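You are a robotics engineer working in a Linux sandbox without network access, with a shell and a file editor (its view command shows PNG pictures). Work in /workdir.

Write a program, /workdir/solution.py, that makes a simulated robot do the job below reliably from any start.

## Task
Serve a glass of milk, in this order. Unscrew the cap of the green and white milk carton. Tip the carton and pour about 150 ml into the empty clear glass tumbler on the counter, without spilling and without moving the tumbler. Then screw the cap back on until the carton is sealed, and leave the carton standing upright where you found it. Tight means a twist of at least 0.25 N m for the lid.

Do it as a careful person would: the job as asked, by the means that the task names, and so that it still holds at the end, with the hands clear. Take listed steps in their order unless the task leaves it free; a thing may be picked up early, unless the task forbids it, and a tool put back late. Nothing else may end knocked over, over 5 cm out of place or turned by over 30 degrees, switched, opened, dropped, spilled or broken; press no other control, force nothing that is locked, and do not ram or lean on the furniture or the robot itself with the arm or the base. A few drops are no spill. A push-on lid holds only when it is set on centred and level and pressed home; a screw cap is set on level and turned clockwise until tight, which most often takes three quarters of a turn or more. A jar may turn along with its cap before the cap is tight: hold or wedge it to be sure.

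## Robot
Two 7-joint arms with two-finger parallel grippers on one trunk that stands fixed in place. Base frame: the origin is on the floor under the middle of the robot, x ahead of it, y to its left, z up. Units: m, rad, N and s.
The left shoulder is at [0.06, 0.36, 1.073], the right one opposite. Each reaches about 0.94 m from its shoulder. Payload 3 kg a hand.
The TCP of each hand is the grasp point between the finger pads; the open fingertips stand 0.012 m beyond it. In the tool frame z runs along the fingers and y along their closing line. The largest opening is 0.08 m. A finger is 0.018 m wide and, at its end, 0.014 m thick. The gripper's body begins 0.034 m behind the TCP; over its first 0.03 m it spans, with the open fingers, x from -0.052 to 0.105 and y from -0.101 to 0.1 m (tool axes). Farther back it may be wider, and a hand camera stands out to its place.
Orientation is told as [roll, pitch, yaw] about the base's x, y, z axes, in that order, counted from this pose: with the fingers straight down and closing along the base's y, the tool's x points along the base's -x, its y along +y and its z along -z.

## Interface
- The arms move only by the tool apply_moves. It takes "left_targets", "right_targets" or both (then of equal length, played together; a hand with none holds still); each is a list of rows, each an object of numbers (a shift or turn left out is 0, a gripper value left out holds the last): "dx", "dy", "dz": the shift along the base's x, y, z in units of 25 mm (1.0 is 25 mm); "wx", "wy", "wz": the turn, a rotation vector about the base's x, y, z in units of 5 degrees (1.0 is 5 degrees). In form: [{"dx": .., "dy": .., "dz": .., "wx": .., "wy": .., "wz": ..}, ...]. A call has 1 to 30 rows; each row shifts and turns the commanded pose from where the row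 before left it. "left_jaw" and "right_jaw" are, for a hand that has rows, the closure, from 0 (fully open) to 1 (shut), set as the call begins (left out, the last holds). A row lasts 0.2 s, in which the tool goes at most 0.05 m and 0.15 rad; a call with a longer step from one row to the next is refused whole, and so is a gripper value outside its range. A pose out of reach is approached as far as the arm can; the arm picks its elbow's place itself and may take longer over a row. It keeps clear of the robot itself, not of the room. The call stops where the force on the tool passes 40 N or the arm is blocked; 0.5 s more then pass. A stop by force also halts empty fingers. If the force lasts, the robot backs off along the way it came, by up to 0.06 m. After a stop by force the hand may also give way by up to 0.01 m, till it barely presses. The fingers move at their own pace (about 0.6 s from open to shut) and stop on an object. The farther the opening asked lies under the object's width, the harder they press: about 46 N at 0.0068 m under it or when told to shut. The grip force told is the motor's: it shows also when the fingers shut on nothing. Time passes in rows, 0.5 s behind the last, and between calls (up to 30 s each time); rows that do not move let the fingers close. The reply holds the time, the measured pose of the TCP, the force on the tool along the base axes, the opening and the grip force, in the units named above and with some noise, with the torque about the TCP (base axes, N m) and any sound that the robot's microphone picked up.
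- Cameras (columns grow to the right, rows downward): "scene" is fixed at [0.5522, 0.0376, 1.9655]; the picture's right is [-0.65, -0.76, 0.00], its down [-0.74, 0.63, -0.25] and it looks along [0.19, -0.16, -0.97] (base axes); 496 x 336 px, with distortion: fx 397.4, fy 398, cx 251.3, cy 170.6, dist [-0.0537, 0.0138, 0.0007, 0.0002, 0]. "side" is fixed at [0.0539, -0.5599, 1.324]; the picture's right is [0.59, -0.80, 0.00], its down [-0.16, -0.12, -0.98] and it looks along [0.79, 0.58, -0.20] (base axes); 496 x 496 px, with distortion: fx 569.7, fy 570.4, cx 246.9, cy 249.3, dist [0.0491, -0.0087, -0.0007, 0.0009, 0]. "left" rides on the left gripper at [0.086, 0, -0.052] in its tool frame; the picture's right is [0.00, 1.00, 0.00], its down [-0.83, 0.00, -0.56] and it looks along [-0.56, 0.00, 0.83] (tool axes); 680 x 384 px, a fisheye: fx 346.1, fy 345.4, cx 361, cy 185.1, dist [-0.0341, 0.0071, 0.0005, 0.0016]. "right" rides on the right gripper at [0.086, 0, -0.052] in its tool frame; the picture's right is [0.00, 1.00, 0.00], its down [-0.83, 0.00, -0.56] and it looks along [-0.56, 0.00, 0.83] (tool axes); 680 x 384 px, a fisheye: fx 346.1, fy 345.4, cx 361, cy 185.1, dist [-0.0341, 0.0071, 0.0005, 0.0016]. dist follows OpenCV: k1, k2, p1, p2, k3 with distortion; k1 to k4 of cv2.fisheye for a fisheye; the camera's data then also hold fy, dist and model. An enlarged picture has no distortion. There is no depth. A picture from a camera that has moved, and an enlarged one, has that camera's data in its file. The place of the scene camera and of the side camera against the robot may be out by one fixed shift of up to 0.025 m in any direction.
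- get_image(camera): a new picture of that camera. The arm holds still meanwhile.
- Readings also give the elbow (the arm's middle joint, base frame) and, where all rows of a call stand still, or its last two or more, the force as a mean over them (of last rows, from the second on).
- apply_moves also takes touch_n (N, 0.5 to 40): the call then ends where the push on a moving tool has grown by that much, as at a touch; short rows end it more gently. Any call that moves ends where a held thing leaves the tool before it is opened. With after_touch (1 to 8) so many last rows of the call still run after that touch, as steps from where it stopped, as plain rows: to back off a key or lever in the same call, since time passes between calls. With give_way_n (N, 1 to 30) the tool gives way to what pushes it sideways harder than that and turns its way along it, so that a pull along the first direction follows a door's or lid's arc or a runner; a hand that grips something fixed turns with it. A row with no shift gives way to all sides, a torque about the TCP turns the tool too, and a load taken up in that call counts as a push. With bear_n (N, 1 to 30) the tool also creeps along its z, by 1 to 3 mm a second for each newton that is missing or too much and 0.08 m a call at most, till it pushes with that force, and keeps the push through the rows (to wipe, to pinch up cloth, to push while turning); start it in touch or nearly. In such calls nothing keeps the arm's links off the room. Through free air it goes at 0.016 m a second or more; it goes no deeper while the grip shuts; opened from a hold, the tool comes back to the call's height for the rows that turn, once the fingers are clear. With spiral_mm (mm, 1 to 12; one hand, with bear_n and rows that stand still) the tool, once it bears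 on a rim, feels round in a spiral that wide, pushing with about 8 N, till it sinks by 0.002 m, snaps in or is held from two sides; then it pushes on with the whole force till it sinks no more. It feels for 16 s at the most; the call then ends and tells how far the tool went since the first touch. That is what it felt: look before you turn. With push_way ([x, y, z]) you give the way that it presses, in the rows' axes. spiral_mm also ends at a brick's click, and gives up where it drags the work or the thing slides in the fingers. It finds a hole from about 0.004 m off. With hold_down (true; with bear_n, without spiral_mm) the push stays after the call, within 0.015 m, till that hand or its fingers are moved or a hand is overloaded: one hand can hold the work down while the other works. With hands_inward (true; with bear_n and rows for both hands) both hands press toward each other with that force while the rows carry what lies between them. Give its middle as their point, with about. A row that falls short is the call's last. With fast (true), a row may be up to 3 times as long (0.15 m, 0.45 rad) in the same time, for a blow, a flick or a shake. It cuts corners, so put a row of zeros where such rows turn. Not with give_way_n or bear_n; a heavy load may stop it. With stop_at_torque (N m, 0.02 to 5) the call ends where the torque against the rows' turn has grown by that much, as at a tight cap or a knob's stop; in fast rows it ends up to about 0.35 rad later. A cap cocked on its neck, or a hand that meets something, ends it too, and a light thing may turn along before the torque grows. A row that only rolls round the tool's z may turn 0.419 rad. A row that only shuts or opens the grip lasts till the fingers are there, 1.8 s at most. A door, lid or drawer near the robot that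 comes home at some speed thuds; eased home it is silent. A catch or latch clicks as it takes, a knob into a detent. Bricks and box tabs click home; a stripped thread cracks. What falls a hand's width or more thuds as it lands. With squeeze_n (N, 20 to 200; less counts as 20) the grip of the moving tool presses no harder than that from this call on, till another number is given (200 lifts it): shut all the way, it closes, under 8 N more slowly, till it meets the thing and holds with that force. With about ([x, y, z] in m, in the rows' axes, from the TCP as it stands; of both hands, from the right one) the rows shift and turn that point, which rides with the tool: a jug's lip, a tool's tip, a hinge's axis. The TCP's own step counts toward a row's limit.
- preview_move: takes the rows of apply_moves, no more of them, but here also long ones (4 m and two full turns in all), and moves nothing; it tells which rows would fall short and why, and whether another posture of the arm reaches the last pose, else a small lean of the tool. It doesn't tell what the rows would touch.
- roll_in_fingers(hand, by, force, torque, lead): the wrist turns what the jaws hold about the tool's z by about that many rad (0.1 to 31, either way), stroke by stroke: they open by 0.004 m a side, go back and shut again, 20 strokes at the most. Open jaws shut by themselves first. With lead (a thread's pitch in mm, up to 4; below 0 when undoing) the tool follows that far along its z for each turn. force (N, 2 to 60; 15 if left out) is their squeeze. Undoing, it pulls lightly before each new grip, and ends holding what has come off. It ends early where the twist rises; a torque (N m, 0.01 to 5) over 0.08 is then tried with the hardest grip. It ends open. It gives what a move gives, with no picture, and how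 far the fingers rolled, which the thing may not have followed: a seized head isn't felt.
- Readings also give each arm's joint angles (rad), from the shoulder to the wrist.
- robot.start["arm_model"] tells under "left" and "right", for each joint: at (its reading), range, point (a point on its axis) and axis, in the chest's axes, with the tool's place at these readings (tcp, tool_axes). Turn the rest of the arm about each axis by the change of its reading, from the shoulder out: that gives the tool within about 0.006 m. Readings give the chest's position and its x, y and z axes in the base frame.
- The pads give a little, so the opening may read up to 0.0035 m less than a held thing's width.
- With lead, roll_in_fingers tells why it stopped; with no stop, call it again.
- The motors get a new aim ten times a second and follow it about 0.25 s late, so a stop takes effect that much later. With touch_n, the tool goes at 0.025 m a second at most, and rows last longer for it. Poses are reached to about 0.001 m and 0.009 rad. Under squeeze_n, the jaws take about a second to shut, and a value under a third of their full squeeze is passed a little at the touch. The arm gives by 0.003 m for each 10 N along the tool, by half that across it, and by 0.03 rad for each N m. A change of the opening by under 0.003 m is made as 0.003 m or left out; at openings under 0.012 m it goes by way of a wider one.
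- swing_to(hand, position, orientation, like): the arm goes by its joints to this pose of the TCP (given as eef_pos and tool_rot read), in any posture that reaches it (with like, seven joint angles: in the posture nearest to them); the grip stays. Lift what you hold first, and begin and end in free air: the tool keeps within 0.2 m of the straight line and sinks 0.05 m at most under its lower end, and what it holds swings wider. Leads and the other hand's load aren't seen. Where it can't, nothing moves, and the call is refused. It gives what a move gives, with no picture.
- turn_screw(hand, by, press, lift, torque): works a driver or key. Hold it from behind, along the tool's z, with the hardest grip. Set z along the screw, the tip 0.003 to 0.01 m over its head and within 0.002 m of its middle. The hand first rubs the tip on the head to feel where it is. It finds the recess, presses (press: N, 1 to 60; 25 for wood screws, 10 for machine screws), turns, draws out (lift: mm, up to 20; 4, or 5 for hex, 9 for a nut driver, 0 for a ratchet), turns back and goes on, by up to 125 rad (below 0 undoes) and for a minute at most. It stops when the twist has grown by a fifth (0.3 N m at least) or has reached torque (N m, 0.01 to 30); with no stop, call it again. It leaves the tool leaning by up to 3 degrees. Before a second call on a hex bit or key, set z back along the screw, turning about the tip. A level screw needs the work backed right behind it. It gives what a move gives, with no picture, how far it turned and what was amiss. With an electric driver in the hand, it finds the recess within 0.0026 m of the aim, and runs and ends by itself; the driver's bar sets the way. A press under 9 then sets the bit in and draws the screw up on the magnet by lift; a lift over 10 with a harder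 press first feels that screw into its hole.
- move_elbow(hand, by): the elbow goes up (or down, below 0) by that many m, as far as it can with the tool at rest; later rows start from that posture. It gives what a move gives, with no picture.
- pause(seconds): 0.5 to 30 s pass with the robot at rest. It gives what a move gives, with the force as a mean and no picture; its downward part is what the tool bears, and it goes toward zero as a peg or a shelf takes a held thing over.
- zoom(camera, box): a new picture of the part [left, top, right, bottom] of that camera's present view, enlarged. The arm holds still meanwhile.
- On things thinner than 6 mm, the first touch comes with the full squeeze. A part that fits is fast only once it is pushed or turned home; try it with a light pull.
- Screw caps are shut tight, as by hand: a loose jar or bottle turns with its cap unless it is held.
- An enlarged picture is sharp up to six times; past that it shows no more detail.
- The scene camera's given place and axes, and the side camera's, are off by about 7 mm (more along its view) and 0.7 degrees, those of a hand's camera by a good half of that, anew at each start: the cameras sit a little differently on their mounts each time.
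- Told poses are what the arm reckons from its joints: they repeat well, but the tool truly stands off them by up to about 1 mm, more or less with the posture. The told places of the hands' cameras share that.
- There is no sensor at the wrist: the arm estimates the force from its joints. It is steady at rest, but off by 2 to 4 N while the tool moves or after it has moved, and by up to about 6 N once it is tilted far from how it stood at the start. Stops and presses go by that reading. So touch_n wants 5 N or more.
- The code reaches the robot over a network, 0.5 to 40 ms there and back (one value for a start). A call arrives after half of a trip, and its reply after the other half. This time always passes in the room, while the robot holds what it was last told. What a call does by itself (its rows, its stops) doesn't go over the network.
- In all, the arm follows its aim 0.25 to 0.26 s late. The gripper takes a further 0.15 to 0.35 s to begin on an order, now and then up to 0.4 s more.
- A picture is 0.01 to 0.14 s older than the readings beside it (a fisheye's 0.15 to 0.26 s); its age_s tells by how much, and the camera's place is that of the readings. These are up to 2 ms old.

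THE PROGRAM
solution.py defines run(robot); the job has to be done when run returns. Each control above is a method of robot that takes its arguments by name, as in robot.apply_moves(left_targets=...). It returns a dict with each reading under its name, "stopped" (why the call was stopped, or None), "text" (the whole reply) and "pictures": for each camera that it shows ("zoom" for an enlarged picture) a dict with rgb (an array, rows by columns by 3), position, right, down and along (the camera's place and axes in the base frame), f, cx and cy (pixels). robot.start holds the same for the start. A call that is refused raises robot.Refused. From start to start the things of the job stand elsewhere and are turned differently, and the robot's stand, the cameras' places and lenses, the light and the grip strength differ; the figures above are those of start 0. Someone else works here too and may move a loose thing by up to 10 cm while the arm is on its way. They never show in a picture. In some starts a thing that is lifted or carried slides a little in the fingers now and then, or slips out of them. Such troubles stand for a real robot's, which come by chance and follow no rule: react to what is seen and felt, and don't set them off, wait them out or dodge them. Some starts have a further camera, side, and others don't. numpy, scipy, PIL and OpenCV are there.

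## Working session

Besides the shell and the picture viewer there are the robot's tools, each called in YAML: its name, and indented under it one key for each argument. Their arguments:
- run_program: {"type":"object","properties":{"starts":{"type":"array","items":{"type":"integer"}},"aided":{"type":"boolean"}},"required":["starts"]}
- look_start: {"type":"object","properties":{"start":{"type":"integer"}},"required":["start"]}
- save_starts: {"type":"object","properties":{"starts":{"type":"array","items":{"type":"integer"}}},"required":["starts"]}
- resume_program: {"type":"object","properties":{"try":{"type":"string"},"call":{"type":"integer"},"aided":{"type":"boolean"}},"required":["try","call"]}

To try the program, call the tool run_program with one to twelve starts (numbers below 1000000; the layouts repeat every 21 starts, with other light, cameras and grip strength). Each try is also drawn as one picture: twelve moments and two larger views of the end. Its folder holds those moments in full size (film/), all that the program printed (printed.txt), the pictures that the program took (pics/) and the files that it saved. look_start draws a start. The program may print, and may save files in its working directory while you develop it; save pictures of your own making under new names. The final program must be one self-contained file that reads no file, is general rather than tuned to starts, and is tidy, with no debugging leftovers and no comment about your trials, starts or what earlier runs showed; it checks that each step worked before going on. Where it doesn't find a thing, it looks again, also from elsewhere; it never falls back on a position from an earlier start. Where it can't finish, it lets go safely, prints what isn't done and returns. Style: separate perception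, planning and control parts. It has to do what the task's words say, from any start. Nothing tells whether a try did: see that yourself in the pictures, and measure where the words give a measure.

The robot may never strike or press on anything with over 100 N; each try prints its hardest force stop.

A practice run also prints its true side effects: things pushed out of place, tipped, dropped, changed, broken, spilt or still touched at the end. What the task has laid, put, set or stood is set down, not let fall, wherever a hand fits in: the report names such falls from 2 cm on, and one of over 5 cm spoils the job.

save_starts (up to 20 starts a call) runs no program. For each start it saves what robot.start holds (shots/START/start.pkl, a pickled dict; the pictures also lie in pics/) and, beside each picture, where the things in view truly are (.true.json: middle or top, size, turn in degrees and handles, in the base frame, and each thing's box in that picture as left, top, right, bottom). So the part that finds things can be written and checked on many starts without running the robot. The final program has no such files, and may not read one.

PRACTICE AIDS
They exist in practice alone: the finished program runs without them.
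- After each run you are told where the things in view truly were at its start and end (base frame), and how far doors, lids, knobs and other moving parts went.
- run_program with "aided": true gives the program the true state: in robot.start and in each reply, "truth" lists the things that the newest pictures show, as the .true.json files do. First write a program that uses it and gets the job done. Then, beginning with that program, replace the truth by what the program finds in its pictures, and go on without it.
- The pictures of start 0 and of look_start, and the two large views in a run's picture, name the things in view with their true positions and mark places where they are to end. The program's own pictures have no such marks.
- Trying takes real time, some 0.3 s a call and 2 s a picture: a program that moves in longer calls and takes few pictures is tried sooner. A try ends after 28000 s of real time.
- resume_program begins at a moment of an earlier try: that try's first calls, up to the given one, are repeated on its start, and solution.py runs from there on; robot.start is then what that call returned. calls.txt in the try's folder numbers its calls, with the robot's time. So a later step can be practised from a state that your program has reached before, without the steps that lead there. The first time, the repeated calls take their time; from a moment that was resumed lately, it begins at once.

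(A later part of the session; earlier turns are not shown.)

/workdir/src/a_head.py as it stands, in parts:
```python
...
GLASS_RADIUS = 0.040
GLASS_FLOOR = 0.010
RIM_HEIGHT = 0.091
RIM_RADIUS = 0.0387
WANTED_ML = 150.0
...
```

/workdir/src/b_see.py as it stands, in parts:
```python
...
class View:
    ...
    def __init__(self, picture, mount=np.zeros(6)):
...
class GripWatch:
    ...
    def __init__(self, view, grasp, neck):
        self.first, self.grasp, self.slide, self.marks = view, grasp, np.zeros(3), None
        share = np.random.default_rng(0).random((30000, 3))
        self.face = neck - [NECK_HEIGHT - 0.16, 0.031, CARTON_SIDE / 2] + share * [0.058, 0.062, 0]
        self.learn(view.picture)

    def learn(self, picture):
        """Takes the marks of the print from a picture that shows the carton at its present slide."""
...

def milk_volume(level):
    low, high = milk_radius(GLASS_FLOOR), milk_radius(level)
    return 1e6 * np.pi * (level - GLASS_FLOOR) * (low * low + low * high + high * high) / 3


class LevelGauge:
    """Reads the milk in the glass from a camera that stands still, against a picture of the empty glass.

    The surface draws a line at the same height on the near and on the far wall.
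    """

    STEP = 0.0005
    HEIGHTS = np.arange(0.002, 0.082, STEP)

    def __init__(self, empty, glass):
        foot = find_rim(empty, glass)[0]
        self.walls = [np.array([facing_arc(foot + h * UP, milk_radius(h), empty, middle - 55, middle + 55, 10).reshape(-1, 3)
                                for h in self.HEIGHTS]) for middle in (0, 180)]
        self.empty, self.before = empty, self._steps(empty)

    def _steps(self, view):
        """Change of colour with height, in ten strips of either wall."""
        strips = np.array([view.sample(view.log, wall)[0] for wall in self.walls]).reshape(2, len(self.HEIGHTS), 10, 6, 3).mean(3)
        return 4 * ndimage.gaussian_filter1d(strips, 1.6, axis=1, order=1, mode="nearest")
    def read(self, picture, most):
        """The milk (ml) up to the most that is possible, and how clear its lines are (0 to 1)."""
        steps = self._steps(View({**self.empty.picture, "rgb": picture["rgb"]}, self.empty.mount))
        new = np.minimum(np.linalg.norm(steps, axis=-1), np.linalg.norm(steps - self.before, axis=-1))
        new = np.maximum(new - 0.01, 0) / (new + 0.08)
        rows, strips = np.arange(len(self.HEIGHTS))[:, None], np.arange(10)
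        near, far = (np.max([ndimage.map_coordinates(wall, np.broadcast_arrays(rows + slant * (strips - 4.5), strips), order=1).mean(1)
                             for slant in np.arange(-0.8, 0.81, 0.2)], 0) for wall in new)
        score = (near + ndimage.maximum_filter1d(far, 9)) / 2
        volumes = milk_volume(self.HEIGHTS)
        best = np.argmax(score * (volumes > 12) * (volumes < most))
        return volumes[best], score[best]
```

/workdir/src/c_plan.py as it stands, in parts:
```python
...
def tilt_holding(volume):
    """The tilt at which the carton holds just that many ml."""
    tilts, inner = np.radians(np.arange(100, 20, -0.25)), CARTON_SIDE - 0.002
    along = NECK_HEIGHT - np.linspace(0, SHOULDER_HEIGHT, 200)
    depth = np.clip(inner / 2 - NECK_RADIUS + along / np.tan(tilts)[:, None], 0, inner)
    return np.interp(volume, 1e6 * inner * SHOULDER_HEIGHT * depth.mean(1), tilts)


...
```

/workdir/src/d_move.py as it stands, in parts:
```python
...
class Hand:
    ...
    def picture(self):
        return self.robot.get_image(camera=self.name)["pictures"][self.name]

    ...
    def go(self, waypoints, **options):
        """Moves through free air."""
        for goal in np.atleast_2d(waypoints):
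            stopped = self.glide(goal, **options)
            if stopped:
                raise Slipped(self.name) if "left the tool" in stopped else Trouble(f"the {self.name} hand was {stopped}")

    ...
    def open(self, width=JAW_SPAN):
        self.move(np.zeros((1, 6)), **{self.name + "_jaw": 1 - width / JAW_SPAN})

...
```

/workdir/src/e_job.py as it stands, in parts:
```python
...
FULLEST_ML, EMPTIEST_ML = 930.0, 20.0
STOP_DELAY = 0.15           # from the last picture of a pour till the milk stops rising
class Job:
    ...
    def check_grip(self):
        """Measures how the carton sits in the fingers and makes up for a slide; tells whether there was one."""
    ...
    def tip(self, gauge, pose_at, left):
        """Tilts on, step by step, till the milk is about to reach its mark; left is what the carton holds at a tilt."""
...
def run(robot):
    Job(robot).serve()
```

```bash
cd /workdir; cat src/e_job.py
```

```text
CAP_OPENING = 0.045
CAP_HOLD = 0.006            # from the neck's top up to the TCP that holds the shut cap
TIGHT = SEALED_TORQUE + 0.17
FULLEST_ML, EMPTIEST_ML = 930.0, 20.0
STOP_DELAY = 0.15           # from the last picture of a pour till the milk stops rising


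class Job:
    """The steps of the job.  Each starts from what is done so far, so it can be taken up again after a trouble."""

    def __init__(self, robot):
        self.robot, self.readings = robot, dict(robot.start)
        self.planner = Planner(robot.start)
        self.hands = {name: Hand(robot, name, self.readings, self.planner.rest[name]) for name in HANDS}
        self.scene = self.overview = self.plan = self.holder = self.helper = None
        self.holders = HANDS    # the hands that may hold the carton; the cap is left on the other one's side
        self.home = None        # foot and yaw of the carton where it was first taken
        self.stands = False     # whether the carton was last seen to stand where the scene has it
        self.grip = None        # follows the carton in the fingers while it is held
        self.is_open = False
        self.cap_place = None   # where the cap lies, if that is known
        self.milk = 0.0

    def serve(self):
        if self.persist(self.open_carton, "unscrew the cap"):
            self.persist(self.pour, "pour the milk")
        else:
            print("Not done: pour the milk.")
        self.persist(self.close_carton, "screw the cap on")
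        self.persist(self.put_back, "put the carton back")

    def persist(self, step, words):
        """Tries a step a few times, and tells whether it was done."""
        for _ in range(4):
            try:
                step()
                return True
            except (Trouble, self.robot.Refused) as trouble:
                reason = trouble
            with contextlib.suppress(Trouble, self.robot.Refused):
                self.recover(reason)
        print(f"Not done: {words} ({reason}).")
        return False

    def recover(self, trouble):
        """Frees the helper and, unless only the cap has slipped, stands the carton back where it was taken."""
        if self.plan is None:
            return
        if self.is_open and self.helper.holds(2 * CAP_RADIUS):
            self.park_cap()
        self.withdraw_helper()
        slipped = trouble.hand if isinstance(trouble, Slipped) else None
        if slipped == self.helper.name:
            return
        if self.grip and self.holder.holds(CARTON_SIDE):
            if slipped:
                self.holder.slide = np.array([self.holder.slide[0] - CARRY_LIFT - 0.002, 0.0, 0.0])
                self.holder.go(self.holder.aim)
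            self.holder.go(self.way_back(), speed=0.08)
            self.set_down(self.plan.reach, askew=True)
        else:
            self.release()
            self.holder.rise(self.plan.reach[0, 2])
            self.holder.swing_to_rest()

    # Looking round.

    def overhead(self):
        return View(self.robot.get_image(camera="scene")["pictures"]["scene"])

    def survey(self):
        """Finds the counter, the carton and the glass through both hand cameras."""
        glasses = []
        for aside in np.array([(0, 0, 0), (-0.03, 0.04, 0.01), (0.02, -0.03, 0.03)]):
            for hand in self.hands.values():
                hand.rest()
            self.overview, pictures = self.overhead(), []
            for hand in self.hands.values():
                for pose in survey_poses(hand.name):
                    hand.go(shifted(pose, aside * [1, SIDE[hand.name], 1]))
                    pictures.append((hand.name, hand.picture()))
                hand.rest()
            mounts, views, spots = calibrate(pictures)
            (x, y, yaw), quality = find_carton(views)
            carton, earlier = np.array([x, y, COUNTER_Z]), self.scene.carton_yaw if self.scene else 0.0
            yaw = earlier + wrapped(yaw - earlier, np.pi / 2)
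            glass, margin = (self.scene.glass, np.inf) if self.milk else find_glass(views, hidden=carton_corners(carton, yaw))
            if quality > 0.38 and (margin > 1.2 or any(np.linalg.norm(glass - other) < 0.005 for other in glasses)):
                for hand in self.hands.values():
                    hand.mount = mounts[hand.name]
                self.scene, self.stands = Scene(find_edge(views, spots), carton, yaw, glass, spots), True
                return
            glasses.append(glass)
        raise Trouble("the carton or the glass is not found")

    # The carton in the holder's fingers.

    def hold_carton(self):
        """Takes the carton, unless it is held, and brings it to where the helper reaches its cap."""
        for _ in range(3):
            if not self.grip:
                self.move_carton(lambda: self.planner.plan(self.scene, self.holders))
        if not self.grip:
            raise Trouble("no good place for the carton is found")

    def move_carton(self, planned):
        """Looks, takes the carton as then planned and carries it; stands it down again if the plan says so."""
        doubted = None
        for _ in range(4):
            self.survey()
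            plan = planned()
            if plan is None:
                raise Trouble("no way to hold the carton is found")
            self.plan, self.holder, self.helper = plan, self.hands[plan.holder], self.hands[OTHER[plan.holder]]
            if self.take_carton(confirmed=doubted is not None and np.linalg.norm(self.scene.carton - doubted) < 0.003):
                self.carry(plan.carry)
                if plan.leave is not None:
                    self.set_down(plan.leave)
                return
            doubted = self.scene.carton
            if self.holder.aim[2] < plan.reach[0, 2]:
                self.holder.go(plan.reach[1::-1], speed=0.1)
            self.holder.swing_to_rest()
        raise Trouble("the carton could not be taken")

    def take_carton(self, confirmed):
        self.holder.open()
        self.holder.swing(self.plan.reach[0], self.plan.ready_posture)
        if self.reach_carton(confirmed):
            self.holder.shut()
            if self.holder.holds(CARTON_SIDE):
                self.home, self.stands = self.home or (self.scene.carton, self.scene.carton_yaw), False
                self.grip = GripWatch(self.holder.view(), self.plan.reach[2], self.plan.neck)
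                return True
            self.holder.open()
        return False

    def reach_carton(self, confirmed):
        """Brings the open fingers round the carton, as long as it is seen to stay in its place."""
        ready, stand_off, grasp = self.plan.reach
        for pose, speed in ((stand_off, 0.15), ((stand_off + grasp) / 2, 0.1), (grasp, 0.05)):
            if not confirmed and not carton_unmoved(self.overview, self.overhead(), self.scene.carton):
                return False
            self.holder.go(pose, speed=speed)
            if not confirmed and pose is stand_off and not carton_seen_at(self.holder.view(), self.scene.carton, grasp[3]):
                return False
        return True

    def check_grip(self):
        """Measures how the carton sits in the fingers and makes up for a slide; tells whether there was one."""
        picture = self.holder.picture()
        likeness = self.grip.update(picture)
        up, forward, angle = self.grip.slide
        if likeness < 0.45 or np.hypot(up, forward) > 0.012 or abs(angle) > np.radians(10) or not self.holder.holds(CARTON_SIDE):
            raise Slipped(self.holder.name)
        ends = self.plan.neck - [[0, 0, 0], [NECK_HEIGHT, 0, 0]]
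        moved = np.linalg.norm(slid(ends, self.grip.slide) - slid(ends, self.holder.slide), axis=1).max() > 0.002
        if moved:
            self.grip.learn(picture)
            self.holder.slide = self.grip.slide
            self.holder.go(self.holder.aim, speed=0.05, spin=0.3)
        return moved

    def carry(self, waypoints):
        for pose in np.atleast_2d(waypoints):
            self.holder.go(pose, speed=0.08, spin=0.4)
            self.check_grip()

    def way_back(self):
        return self.planner.way_back(self.plan, self.scene, self.holder.aim, self.holder.read("joint angles"))

    def release(self):
        self.holder.open()
        self.grip, self.holder.slide = None, np.zeros(3)

    def set_down(self, poses, askew=False):
        """Lowers the carton from just over the last of the reach poses, lets go and backs away along them.

        A carton that sat askew is squeezed once more, so that it leans on no finger as they leave.
        """
        ready, stand_off, grasp = poses
        self.holder.lower(grasp, 0.03 if askew else 0.008)
        self.release()
        if askew:
            self.holder.shut()
            self.holder.open()
        self.scene.carton = in_base(grasp, self.plan.neck)[0] - NECK_HEIGHT * UP
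        self.scene.carton_yaw += grasp[3] - self.plan.reach[2, 3]
        self.stands = carton_seen_at(self.holder.view_from(stand_off, speed=0.08), self.scene.carton, grasp[3])
        self.holder.go(ready)
        self.holder.swing_to_rest()

    def put_back(self):
        if self.grip:
            self.carry(self.way_back())
            self.set_down(self.plan.reach)
        for _ in range(3):
            if self.home and not self.stands:
                self.survey()
            if not self.home or (np.linalg.norm(self.scene.carton - self.home[0]) < 0.015
                                 and abs(self.scene.carton_yaw - self.home[1]) < np.radians(12)):
                return
            self.move_carton(lambda: self.planner.homing(self.scene, *self.home))
        raise Trouble("the carton is not seen in its place")

    # The cap.

    def cap_yaws(self):
        """The two opposite yaws of the helper between which it works on the cap, the lower first."""
        return sorted(self.plan.cap_yaw + SIDE[self.helper.name] * np.radians([60, -120]))

    def sight_neck(self):
        """The top of the neck, as the mean of two opposite views, in which the camera's errors cancel."""
        self.check_grip()
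        guess = in_base(self.holder.aim, self.plan.neck)[0]
        for height in (HOVER, HOVER, HOVER - 0.01, HOVER + 0.015):
            sights = [find_spout([self.helper.view_from(down_pose(guess + height * UP, yaw))], guess, not self.is_open)
                      for yaw in self.cap_yaws()]
            (first, second), qualities = zip(*sights)
            if not self.check_grip() and min(qualities) > 0.3 and np.linalg.norm(first - second) < 0.010:
                return np.append((first + second)[:2] / 2, guess[2])
        raise Trouble("the neck of the carton is not seen")

    def withdraw_helper(self):
        self.helper.open(CAP_OPENING)
        self.helper.rise(min(self.helper.aim[2] + 0.12, COUNTER_Z + CAP_TOP + 0.11))
        self.helper.rest()

    def open_carton(self):
        if self.is_open:
            return
        self.hold_carton()
        helper, yaw = self.helper, self.plan.cap_yaw
        helper.open(CAP_OPENING)
        helper.go(down_pose(in_base(self.holder.aim, self.plan.neck)[0] + 2 * HOVER * UP, yaw))
        neck = self.sight_neck()
        helper.go(down_pose(neck + HOVER * UP, yaw))
        helper.go(down_pose(neck + CAP_HOLD * UP, yaw), speed=0.04)
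        for _ in range(2):
            last_joint = helper.read("joint angles")[6]
            stopped = helper.call("roll_in_fingers", hand=helper.name, by=-9.0, force=40, lead=-THREAD_PITCH_MM)
            helper.adopt_pose(last_joint)
            if stopped and "come off" in stopped:
                break
        else:
            raise Trouble("the cap does not come off")
        self.is_open, self.holders = True, [self.holder.name]
        helper.go(down_pose(neck + HOVER * UP, helper.aim[3]), speed=0.04)
        self.park_cap()
        self.withdraw_helper()

    def cap_route(self, places):
        route, cost = self.planner.cap_route(self.plan, self.scene, places, self.holder.read("joint angles"))
        if cost >= BLOCKED:
            raise Trouble("the place of the cap is out of reach")
        return route

    def park_cap(self):
        """Sets the held cap on the counter, and leaves the open fingers just over it."""
        route = self.cap_route(parking_places(self.scene, self.helper.name))[:-1]
        self.cap_place = None
        self.helper.rise(route[0, 2])
        self.helper.go(route)
        self.helper.lower(shifted(route[-1], -CARRY_LIFT * UP))
        self.helper.open(CAP_OPENING)
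        self.helper.go(route[-1], speed=0.05)
        self.cap_place = find_cap(self.helper.view(), np.append(route[-1, :2], COUNTER_Z), 0.02)

    def search_cap(self):
        """Looks over the counter for a cap that is not where it was left."""
        for pose in survey_poses(self.helper.name):
            view = self.helper.view_from(pose)
            place = find_cap(view, np.array([self.scene.edge + 0.1, view.position[1], COUNTER_Z]), 0.25)
            if place is not None and place[0] > self.scene.edge:
                self.withdraw_helper()
                return place
        raise Trouble("the cap is not found")

    def fetch_cap(self):
        """Takes the cap from the counter; the fingers first close in from the side, to centre it."""
        helper = self.helper
        for _ in range(4):
            if self.cap_place is None:
                self.cap_place = self.search_cap()
            expected, route = self.cap_place, self.cap_route([self.cap_place])
            helper.go(route[:-1])
            self.cap_place = find_cap(helper.view(), expected, 0.11)
            if self.cap_place is not None and np.linalg.norm(self.cap_place - expected) < 0.02:
                for pose, width in zip(route[-2:], (2 * CAP_RADIUS + 0.002, 0.0)):
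                    helper.open(CAP_OPENING)
                    helper.go(down_pose(self.cap_place + CAP_GRIP * UP, pose[3]), speed=0.04)
                    helper.open(width)
                if helper.holds(2 * CAP_RADIUS):
                    self.cap_place = None
                    helper.go(route[-1], speed=0.05)
                    helper.go(route[-2::-1])
                    return
            self.withdraw_helper()
        raise Trouble("the cap could not be taken")

    def start_thread(self, neck):
        """Sets the cap on the neck and turns it under a light push; a pull then tells whether the thread holds.

        A cap that has stayed on the rim is set on again, a little to the side.
        """
        helper, yaw = self.helper, self.cap_yaws()[1]
        for place in np.vstack([neck, circle(neck, 0.0014, 6), circle(neck, 0.0025, 12)[1::2]]):
            helper.go(down_pose(place + (CAP_GRIP + 0.003) * UP, yaw), speed=0.04)
            last_joint = helper.read("joint angles")[6]
            helper.move(np.zeros((5, 6)), bear_n=6)
            helper.move([[0, 0, 0, 0, 0, -0.14]] * 10, bear_n=6, stop_at_torque=0.35)
            helper.nudge(0.004)
            holds = helper.nudge(0.008) < 0.0058
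            if holds:
                helper.nudge(-0.0095)
            helper.adopt_pose(last_joint)
            if not helper.holds(2 * CAP_RADIUS):
                raise Slipped(helper.name)
            if holds:
                return True
        return False

    def tighten(self):
        """Turns the cap home in strokes and lets go of it; returns how far it went (rad)."""
        helper, (low, high) = self.helper, self.cap_yaws()
        moment = lambda: helper.read("moment")[2]
        turned = high - helper.aim[3]
        for _ in range(5):
            slack, twist, yaw, last_joint = [moment()], 0.0, helper.aim[3], helper.read("joint angles")[6]
            while yaw > low and twist < TIGHT:
                step = np.radians(8 if twist < 0.15 else 4)
                helper.move([[0, 0, -step / (2 * np.pi) * THREAD_PITCH_MM / 1000, 0, 0, -step]])
                yaw, turned, twist = yaw - step, turned + step, moment() - np.median(slack)
                if twist < 0.15:
                    slack.append(moment())
            loaded = moment()
            helper.open(CAP_OPENING)
            helper.adopt_pose(last_joint)
            if twist >= TIGHT and loaded - moment() > SEALED_TORQUE + 0.05:
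                return turned
            helper.go(down_pose(helper.aim[:3], high))
            helper.shut()
            if not helper.holds(2 * CAP_RADIUS):
                break
        raise Trouble("the cap does not get tight")

    def close_carton(self):
        for _ in range(3):
            if not self.is_open:
                return
            self.hold_carton()
            self.fetch_cap()
            if self.start_thread(self.sight_neck()):
                self.is_open = False
                cocked = self.tighten() < np.radians(150)
                self.withdraw_helper()
                if cocked:
                    self.open_carton()
            else:
                self.park_cap()
                self.withdraw_helper()
        if self.is_open:
            raise Trouble("the cap does not take the thread")

    # The pour.

    def pour(self):
        doubted = False
        for _ in range(4):
            if self.milk:
                return
            self.hold_carton()
            expected = self.scene.glass
            way = self.planner.pouring(self.holder.name, self.scene, self.holder.aim, self.holder.read("joint angles"), self.plan.neck)
            if way.cost >= BLOCKED:
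                raise Trouble("the glass is out of reach")
            views = [self.helper.view_from(pose) for pose in way.watch[1:]]
            found = find_glass(views, (expected[:2] - 0.15, expected[:2] + 0.15))[0]
            if np.linalg.norm(found - expected) > 0.012:
                self.scene.glass, doubted = found, False
            else:
                self.visit_glass(way, None if doubted else find_rim(views[1], expected))
                doubted = True
            self.helper.go(way.watch[1])
            self.helper.rest()
        if not self.milk:
            raise Trouble("the glass is not found")

    def visit_glass(self, way, rim):
        """Brings the carton to the glass, pours if the rim has stayed as it was seen, and comes back."""
        for reached in (1, 2):
            self.carry(way.approach[reached])
            if rim:
                foot, quality = find_rim(self.helper.view(), self.scene.glass)
                if quality < 0.7 * rim[1] or np.linalg.norm(foot - rim[0]) > 0.005:
                    break
        else:
            self.fill_glass(lambda tilt: pour_pose(self.holder.name, self.scene.glass, way.yaw, tilt, self.plan.neck))
        self.carry(way.approach[reached - 1::-1])

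    def fill_glass(self, pose_at):
        holder, left = self.holder, FULLEST_ML
        tilt = lambda: abs(holder.aim[5] - np.pi)
        try:
            self.carry([pose_at(angle) for angle in np.radians([18, 36])])
            gauge = LevelGauge(self.helper.view(), self.scene.glass)
            for _ in range(3):
                left = self.tip(gauge, pose_at, left)
                holder.go(pose_at(max(tilt() - np.radians(30), np.radians(36))))
                holder.call("pause", seconds=1.0)
                level, clearness = gauge.read(self.helper.picture(), self.milk + 70)
                self.milk = level if clearness > 0.3 else self.milk
                if self.milk > WANTED_ML - 12 or left <= EMPTIEST_ML:
                    break
                left += 60
        finally:
            holder.go([pose_at(angle) for angle in np.linspace(tilt(), 0, 4)[1:]], spin=0.5)
        self.check_grip()
        if abs(self.milk - WANTED_ML) > 25:
            print(f"The glass holds about {self.milk:.0f} ml.")

    def tip(self, gauge, pose_at, left):
        """Tilts on, step by step, till the milk is about to reach its mark; left is what the carton holds at a tilt."""
        times, levels = [], []
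        for step in itertools.count():
            if left <= EMPTIEST_ML:
                return left
            left -= 25 if self.milk < 60 else 10
            self.holder.go(pose_at(tilt_holding(left)))
            level, clearness = gauge.read(self.helper.picture(), self.milk + 70)
            if clearness > 0.35 or self.milk:
                self.milk = max(self.milk, level)
                times.append(self.readings["clock"])
                levels.append(level)
            elif step % 3 == 2:
                self.check_grip()
            if len(levels) >= 3:
                rate, level = np.polyfit(np.array(times[-4:]) - times[-1], levels[-4:], 1)
                spare = (WANTED_ML - level) / max(rate, 5.0) - STOP_DELAY
                if spare < 0.75:
                    time.sleep(max(spare, 0.0))
                    return left
            if self.milk >= WANTED_ML:
                return left


def run(robot):
    Job(robot).serve()
```

```bash
cd /workdir/runs; for r in 019_start24 019_start29 019_start33 013_start23; do echo == $r; grep " read " $r/log.txt | sed 's/^ *//' | awk '{print $1,$2,$4,$6,$8}' | tr -d '[]' | tail -32 | paste - - - - ; done; cat ../dev/dump.py; sed -n 1,200p ../dev/mock.py
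```

```text
== 019_start24
87 174.5 13 q=0.06 53.0	89 175.7 13 q=0.12 60.1	91 176.8 13 q=0.13 65.1	94 178.2 13 q=0.14 68.6
96 178.9 13 q=0.12 71.3	98 179.6 13 q=0.15 73.4	101 180.6 13 q=0.07 75.1	103 181.3 69 q=0.30 76.5
105 182.2 18 q=0.56 77.6	107 183.0 26 q=0.52 78.6	109 183.7 35 q=0.64 79.4	111 184.5 48 q=0.68 80.2
113 185.2 58 q=0.67 81.0	115 185.9 69 q=0.66 81.8	117 186.7 87 q=0.65 82.1	119 187.4 102 q=0.69 82.4
121 188.2 116 q=0.69 82.7	123 188.9 130 q=0.70 83.0	125 189.7 144 q=0.73 83.4	128 193.1 153 q=0.72 53.4
== 019_start29
87 166.8 13 q=0.08 53.0	89 167.9 64 q=0.05 60.1	91 169.1 13 q=0.07 65.1	94 170.4 13 q=0.07 68.6
96 171.2 15 q=0.06 71.3	98 171.9 13 q=0.07 73.4	101 172.9 13 q=0.07 75.1	103 173.7 17 q=0.06 76.5
105 174.4 13 q=0.07 77.6	108 175.3 15 q=0.09 78.6	110 176.1 13 q=0.06 79.4	112 176.8 24 q=0.45 80.2
114 177.5 13 q=0.60 81.0	116 178.3 13 q=0.49 81.8	118 179.0 31 q=0.54 82.6	120 179.7 46 q=0.57 83.4
122 180.5 60 q=0.58 84.2	124 181.2 79 q=0.53 85.0	126 182.0 93 q=0.55 85.3	128 182.7 104 q=0.67 85.6
130 183.4 124 q=0.67 85.9	132 184.2 132 q=0.66 86.2	135 188.1 151 q=0.67 56.2	
== 019_start33
139 268.9 13 q=0.11 53.0	141 270.1 13 q=0.13 60.1	143 271.3 17 q=0.12 65.1	146 272.7 15 q=0.12 68.6
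148 273.5 17 q=0.12 71.3	150 274.4 13 q=0.12 73.4	153 275.4 24 q=0.12 75.1	155 276.2 13 q=0.14 76.5
157 277.1 69 q=0.24 77.6	160 278.1 13 q=0.45 78.6	162 278.9 13 q=0.62 79.4	164 279.7 20 q=0.60 80.2
166 280.5 28 q=0.66 81.0	168 281.3 45 q=0.71 81.8	170 282.1 60 q=0.73 82.6	172 283.0 77 q=0.75 83.4
174 283.8 93 q=0.71 83.7	176 284.6 108 q=0.75 84.0	178 285.4 122 q=0.73 84.3	180 286.2 136 q=0.76 84.6
183 290.3 153 q=0.73 54.6			
== 013_start23
83 164.0 13 q=0.08 53.0	85 165.2 13 q=0.07 60.1	87 166.3 13 q=0.09 65.1	90 167.7 69 q=0.06 68.6
92 168.5 13 q=0.12 71.3	94 169.2 13 q=0.09 73.4	97 170.2 13 q=0.07 75.1	99 170.9 13 q=0.08 76.5
101 171.7 33 q=0.07 77.6	104 172.6 46 q=0.08 78.6	106 173.4 13 q=0.08 79.4	108 174.2 15 q=0.07 80.2
111 175.1 13 q=0.08 81.0	113 175.8 17 q=0.08 81.8	115 176.6 69 q=0.22 82.6	118 178.4 13 q=0.61 83.4
120 179.1 26 q=0.62 84.2	122 179.9 28 q=0.61 85.0	124 180.6 43 q=0.66 85.7	126 181.4 60 q=0.64 86.5
128 182.1 79 q=0.64 87.3	130 182.9 91 q=0.69 87.7	132 183.7 104 q=0.64 88.0	134 184.4 120 q=0.66 88.3
136 185.2 134 q=0.69 88.6	139 189.1 151 q=0.70 58.6		


def run(robot):
    rd = dict(robot.pause(seconds=0.5))
    h = Hand(robot, "right", rd, None); h.aim = rest_pose("right")
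    P = lambda q: np.array([*q, 0, 0.7, 0])
    h.open(0.03); h.go(P([0.6, -0.33, 1.25]))
    T = lambda: [(t["centre"], t["tilt"]) for c in ("right", "scene") for t in robot.get_image(camera=c)["truth"] if t["name"] == "tumbler"]
    g = np.array([*T()[0][0][:2], 0.9]); p = g + [0, -0.038, 0.084]
    h.go([P(p + [-0.04, -0.02, 0.1]), P(p + 0.03 * UP)])
    h.go(P(p), speed=0.03); h.shut(); print(h.read("width"), h.read("eef_pos"))
    h.go([P(p + 0.1 * UP), P([g[0] - 0.02, -0.25, 1.10])], speed=0.08)
    print(h.move([[0, 0, 0, 0.07, 0, 0]] * 30)); robot.pause(seconds=10); print(T())
"""Kinematic stand-in for the robot: checks row limits, reach and clearances along whatever the job executes."""
import sys
from lib import *
exec(compile(open('/workdir/src/e_job.py').read(),'e_job','exec'))
import lib
class Refused(Exception): pass
class Mock:
    Refused=Refused
    def __init__(s,start,events=()):
        s.start,s.sc=true_scene(start) if start<21 else __import__('t26').rand_scene(start-1000); s.home=(s.sc.carton.copy(),s.sc.carton_yaw); s.P=Planner(s.start); s.events=list(events); s.t=0; s.n=0
        s.q={h:s.P.arms[h].home.copy() for h in HANDS}; s.p={h:np.array(s.start[h+'_eef_pos']) for h in HANDS}; s.R={h:FINGERS_DOWN.copy() for h in HANDS}
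        s.w={h:.08 for h in HANDS}; s.cap=None; s.capin=None; s.holder=None; s.milk=0; s.fill=700; s.thread=280.; s.worst={}; s.job=None; s.Mz=0; s.seat=None
    def where(s):
        f=sys._getframe(); o=[]
        while f:
            if f.f_code.co_filename=='e_job' and f.f_code.co_name not in('serve','persist','run','<listcomp>','<lambda>'): o.append(f.f_code.co_name)
            f=f.f_back
        return '/'.join(o[::-1])
    def fire(s,kind):
        w=s.where()
        for e in s.events:
            if e[0]==kind and e[1] in w:
                if e[2]>0: e[2]-=1; return False
                s.events.remove(e); print('   event',kind,'in',w); return True
    def reply(s,stopped=None):
        r=dict(clock=s.t,stopped=stopped,text='')
        for h in HANDS:
            with warnings.catch_warnings():
                warnings.simplefilter('ignore'); rot=Rotation.from_matrix(s.R[h]@FINGERS_DOWN).as_euler('xyz')
            r.update({h+'_eef_pos':s.p[h].tolist(),h+'_tool_rot':rot.tolist(),h+'_width':s.w[h],h+'_joint angles':s.q[h].tolist(),h+'_moment':[0,0,s.Mz],
                      h+'_contact_force':[0,0,8. if h==s.holder and s.seat is not None and s.capin and s.thread>30 and s.p[s.capin][2]>s.seat+.004 else 0.]})
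        return r
    def pose(s,h):
        a=Rotation.from_matrix(s.R[h]@FINGERS_DOWN)
        with warnings.catch_warnings():
            warnings.simplefilter('ignore'); e=a.as_euler('ZYZ')*[1,-1,-1]
        return np.r_[s.p[h],e]
    def check(s,h):
        arm=s.P.arms[h]; path,free=arm.follow(s.q[h],s.pose(h)[None,None]); s.q[h]=path[0,-1]
        c,r=body_balls(arm,path,s.pose(h)[None,None]); keep=np.ones(len(r),bool)
        w=s.where()
        if 'cap' in w.split('/')[-1] : keep[-6:]=False
        gap=room_gaps(s.sc,c[:,:,keep],r[keep])[0][0]; o=HANDS[h=='left']
        apart=gap_between(c[:,:,:-6],r[:-6],*[x[...,:-6,:] if x.ndim>1 else x[:-6] for x in body_balls(s.P.arms[o],s.q[o],s.pose(o))])[0]
        for k,v in (('free',free[0]),('gap',gap),('apart',apart)):
            if v<s.worst.get(k,(9,))[0]: s.worst[k]=(round(float(v),3),h,w)
    def apply_moves(s,**k):
        h='left' if 'left_targets' in k else 'right'; rows=k[h+'_targets']; s.n+=1; assert 1<=len(rows)<=30
        rows=np.array([[r[x] for x in('dx','dy','dz','wx','wy','wz')] for r in rows])*np.repeat([.025,np.radians(5)],3)
        for r in rows:
            pure=not r[:3].any() and np.linalg.norm(np.cross(r[3:],s.R[h][:,2]))<1e-3
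            if np.linalg.norm(r[:3])>.05 or np.linalg.norm(r[3:])>(.419 if pure else .15): raise AssertionError(f'row too long {r} in {s.where()}')
        if h+'_jaw' in k:
            was=s.w[h]; w=(1-k[h+'_jaw'])*.08; s.w[h]=w
            if w>0:
                if s.holder==h:
                    s.holder=None; c=s.p[h]+s.R[h]@s.rel; s.sc.carton=np.r_[c[:2],.9]; s.sc.carton_yaw=s.yaw0+np.arctan2(s.R[h][1,2],s.R[h][0,2])
                if s.capin==h:
                    s.capin=None; s.Mz=0
                    if s.p[h][2]<.93: s.cap=np.r_[s.p[h][:2],.9]
            elif abs(s.R[h][2,2])<.5:
                assert was>.075; s.holder=h; s.w[h]=.0665; s.rel=(s.sc.carton-s.p[h])@s.R[h]; s.yaw0=s.sc.carton_yaw-np.arctan2(s.R[h][1,2],s.R[h][0,2])
            elif s.cap is None or np.linalg.norm(s.cap[:2]-s.p[h][:2])<.01: s.capin=h; s.cap=None; s.w[h]=.026
        if 'bear_n' in k and s.capin==h and s.thread<=0: s.seat=None if s.fire('miss') else s.p[h][2]
        for r in rows:
            s.p[h]=s.p[h]+r[:3]*(.35 if s.capin==h and s.seat is not None and s.thread>30 else 1); s.R[h]=turn(r[3:])@s.R[h]; s.t+=.2; s.check(h)
            if s.capin==h and s.seat is not None: s.thread-=np.degrees(r[5]); s.Mz=max(0,(s.thread-270)*.026)
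            if s.holder:
                tilt=np.arccos(np.clip(s.R[s.holder][2,0],-1,1)); vols=np.arange(20,931,5.); held=np.interp(tilt,tilt_holding(vols)[::-1],vols[::-1])
                s.milk+=max(s.fill-s.milk-held,0)*.2/3
        s.t+=.5
        if s.capin==h and s.thread<=0 and s.fire('drop'):
            s.capin=None; s.w[h]=0; s.cap=np.array([s.sc.edge+.08,s.p[h][1],.9]); return s.reply('the held thing left the tool')
        return s.reply()
    def swing_to(s,hand,position,orientation,like):
        s.p[hand]=np.array(position); s.R[hand]=Rotation.from_euler('xyz',orientation).as_matrix()@FINGERS_DOWN; s.q[hand]=np.array(like); s.t+=3; s.check(hand); return s.reply()
    def roll_in_fingers(s,hand,**k):
        s.thread=0; s.seat=None; s.capin=hand; s.w[hand]=.026; s.t+=30
        for _ in range(10): s.R[hand]=turn([0,0,.1])@s.R[hand]; s.check(hand)
        return s.reply('it has come off its thread')
    def pause(s,seconds): s.t+=seconds; return s.reply()
    def get_image(s,camera): return dict(pictures={camera:camera})
def play(start,events=()):
    M=Mock(start,[list(e) for e in events]); g=globals()
    class V:
        def __init__(s,p,m=None): s.position=M.p.get(p)
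    class W:
        def __init__(s,*a): s.slide=np.zeros(3)
        def update(s,p):
            if M.fire('slide'): s.slide=np.array([-.004,.001,.1])
            return 0.2 if M.fire('slip') else .9
    class G:
        def __init__(s,*a): pass
        def read(s,p,most): return max(M.milk,13),.6 if M.milk>10 else .1
    def unmoved(*a):
        if M.fire('move'): M.sc.carton=M.sc.carton+[0,.05,0]; return False
        return True
    def glass(*a,**k):
        if M.fire('glass'): M.sc.glass=M.sc.glass+[0,-.05,0]
        return M.sc.glass.copy(),2.
    def cap(v,guess,reach):
        if M.fire('capmove'): M.cap=M.cap+[.03,.05,0]
        return M.cap if M.cap is not None and np.abs(M.cap-guess).max()<reach else None
    new=dict(View=V,GripWatch=W,LevelGauge=G,calibrate=lambda p:({h:0 for h in HANDS},[],M.sc.bare),find_carton=lambda v:([*M.sc.carton[:2],wrapped(M.sc.carton_yaw,np.pi/2)],.6),find_glass=glass,
        find_edge=lambda *a:M.sc.edge,carton_unmoved=unmoved,carton_seen_at=lambda *a:True,find_spout=lambda v,gs,c:(gs,.7),find_cap=cap,find_rim=lambda v,gl:(gl,.1 if M.fire('rim') else .6))
    g.update(new); vars(lib).update(new)
    time.sleep=lambda t:None
    run(M); print(start,events,f't={M.t:.0f} calls {M.n} milk {M.milk:.0f} thread {M.thread:.0f} held {M.holder} off {np.round(M.sc.carton-M.home[0],3)[:2]} {M.sc.carton_yaw-M.home[1]:.2f} left {M.events}\n     ',M.worst,flush=True)
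if __name__=='__main__':
    if sys.argv[1]=='ev':
        for ev in ([('move','reach',1)],[('slip','hold_carton',0)],[('slip','sight',1)],[('slip','visit',1)],[('slip','tip',0)],[('slip','close_carton/sight',0)],[('slip','put_back',1)],[('slide','sight',1),('slide','visit',1)],
                   [('drop','park',2)],[('drop','fetch',4)],[('capmove','fetch',0)],[('miss','start',0)]*2,[('glass','pour',0)],[('rim','visit',1)]): play(int(sys.argv[2]),ev)
    else:
        for s in sys.argv[1:]: play(int(s))
```

```bash
cd /workdir; grep -n "GLASS_FLOOR\|milk_volume" src/*.py dev/mock.py dev/lib.py
python - <<'P'
import re
p='src/a_head.py'; s=open(p).read()
s=s.replace("GLASS_FLOOR = 0.010\n","GLASS_FLOOR = 0.0115\nGLASS_ML_PER_M = 3550.0     # milk that the glass takes for its level to rise\n")
open(p,'w').write(s)
p='src/b_see.py'; s=open(p).read()
old=s[s.index("def milk_volume(level):"):s.index("class LevelGauge:")]
s=s.replace(old,"")
s=s.replace("    HEIGHTS = np.arange(0.002, 0.082, STEP)\n","    HEIGHTS = np.arange(0.002, 0.082, STEP)\n    VOLUMES = GLASS_ML_PER_M * (HEIGHTS - GLASS_FLOOR)\n    CLEAR = 0.35\n")
s=s.replace('''        """The milk (ml) up to the most that is possible, and how clear its lines are (0 to 1)."""''','''        """The milk (ml) up to the most that is possible, and how clear its lines are (0 to 1)."""''')
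s=s.replace('''        volumes = milk_volume(self.HEIGHTS)
        best = np.argmax(score * (volumes > 12) * (volumes < most))
        return volumes[best], score[best]''','''        best = np.argmax(score * (self.VOLUMES > 6) * (self.VOLUMES < most))
        return self.VOLUMES[best], score[best]''')
open(p,'w').write(s)
p='src/e_job.py'; s=open(p).read()
s=s.replace('''STOP_DELAY = 0.15           # from the last picture of a pour till the milk stops rising
''','''STOP_DELAY = 0.15           # from the last picture of a pour till the milk stops rising
RISE_ML = 15.0              # what runs into the glass between two pictures of a pour
''')
s=s.replace("self.milk = level if clearness > 0.3 else self.milk","self.milk = level if clearness > gauge.CLEAR else self.milk")
old=s[s.index("    def tip(self"):s.index("def run(robot)")]
new='''    def tip(self, gauge, pose_at, left):
        """Tilts on, step by step, till the milk is about to reach its mark; left is what the carton holds at a tilt."""
        times, levels = [], []
        for step in itertools.count():
            if left <= EMPTIEST_ML or self.milk >= WANTED_ML:
                return left
            left -= 25 if self.milk < 60 else 10
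            self.holder.go(pose_at(tilt_holding(left)))
            level, clearness = gauge.read(self.helper.picture(), max([self.milk, *levels]) + 65)
            if clearness > gauge.CLEAR or len(levels) >= 3:
                self.milk = level if clearness > gauge.CLEAR else self.milk + RISE_ML
                times.append(self.readings["clock"])
                levels.append(self.milk)
            elif step % 3 == 2:
                self.check_grip()
            if len(levels) >= 3:
                rate, level = np.polyfit(np.array(times[-4:]) - times[-1], levels[-4:], 1)
                spare = (WANTED_ML - level) / max(rate, 5.0) - STOP_DELAY
                if spare < 0.75:
                    time.sleep(max(spare, 0.0))
                    return left


'''
s=s.replace(old,new)
s=s.replace("gauge.read(self.helper.picture(), self.milk + 70)","gauge.read(self.helper.picture(), self.milk + 65)")
open(p,'w').write(s)
p='dev/mock.py'; s=open(p).read()
s=s.replace("    class G:\n","    class G:\n        CLEAR=.35\n").replace("        def __init__(s,*a): s.slide=np.zeros(3)\n","        def __init__(s,*a): s.slide=np.zeros(3)\n        def learn(s,p): pass\n")
open(p,'w').write(s)
P
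dev/build.sh dev/log.py; cd dev; export OMP_NUM_THREADS=1; (timeout 280 python mock.py 10 12 2>&1 | cut -c1-260) ; cat lib.py | head -20
```

```text
src/a_head.py:43:GLASS_FLOOR = 0.010
src/b_see.py:405:def milk_volume(level):
src/b_see.py:406:    low, high = milk_radius(GLASS_FLOOR), milk_radius(level)
src/b_see.py:407:    return 1e6 * np.pi * (level - GLASS_FLOOR) * (low * low + low * high + high * high) / 3
src/b_see.py:439:        volumes = milk_volume(self.HEIGHTS)
 1685 10120 85383 solution.py
10 () t=291 calls 141 milk 143 thread 288 held None off [-0. -0.] -0.00 left []
      {'free': (0.415, 'left', 'open_carton'), 'gap': (0.008, 'right', 'pour/visit_glass/fill_glass/tip'), 'apart': (0.028, 'left', 'open_carton')}
12 () t=436 calls 195 milk 143 thread 288 held None off [-0. -0.] -0.00 left []
      {'free': (0.415, 'left', 'pour/visit_glass/fill_glass/tip'), 'gap': (0.008, 'left', 'pour/visit_glass/fill_glass/tip'), 'apart': (0.028, 'right', 'open_carton')}
import glob,pickle,json,time,sys,os
for f in sorted(glob.glob('/workdir/src/[a-d]_*.py')): exec(compile(open(f).read(),f,'exec'))
from mont import mont
np.set_printoptions(precision=3,suppress=True,linewidth=200)
def load(s):
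    d = pickle.load(open(f"/workdir/shots/{s}/start.pkl", "rb")); th = {}
    for f in glob.glob(f"/workdir/shots/{s}/pics/*.true.json"):
        for t in json.load(open(f))["things"]: th[t["name"]] = t
    return d, th
EDGE={0:.75,1:.70,2:.70,3:.75,4:.65,5:.70,6:.75,7:.70,8:.65,9:.70,10:.70,11:.70,12:.70,13:.65,14:.75,15:.65,16:.65,17:.65,18:.70,19:.70,20:.70}
def true_scene(s):
    d,th=load(s); c=th['milk carton']; g=th['tumbler']
    return d,Scene(EDGE[s%21],np.array([*c['centre'][:2],.9]),np.radians(c['yaw']),np.array([*g['centre'][:2],.9]),level_grid((.6,-.5),(1,.5),.9,.04).reshape(-1,3))
def rec(name):
    R=pickle.load(open(f'/workdir/runs/{name}/rec.pkl','rb'))
    for r in R:
        for p in r['pics'].values(): p['rgb']=cv2.imdecode(p['rgb'],1)
    return R
def pics(R,tag): return [(r,next(iter(r['pics'].values()))) for r in R if r['name'] in('get_image','zoom') and r['tag'].startswith(tag)]
def bgr(p): return np.ascontiguousarray(np.clip(p['rgb'] if isinstance(p,dict) else p,0,255).astype(np.uint8)[...,::-1])
```

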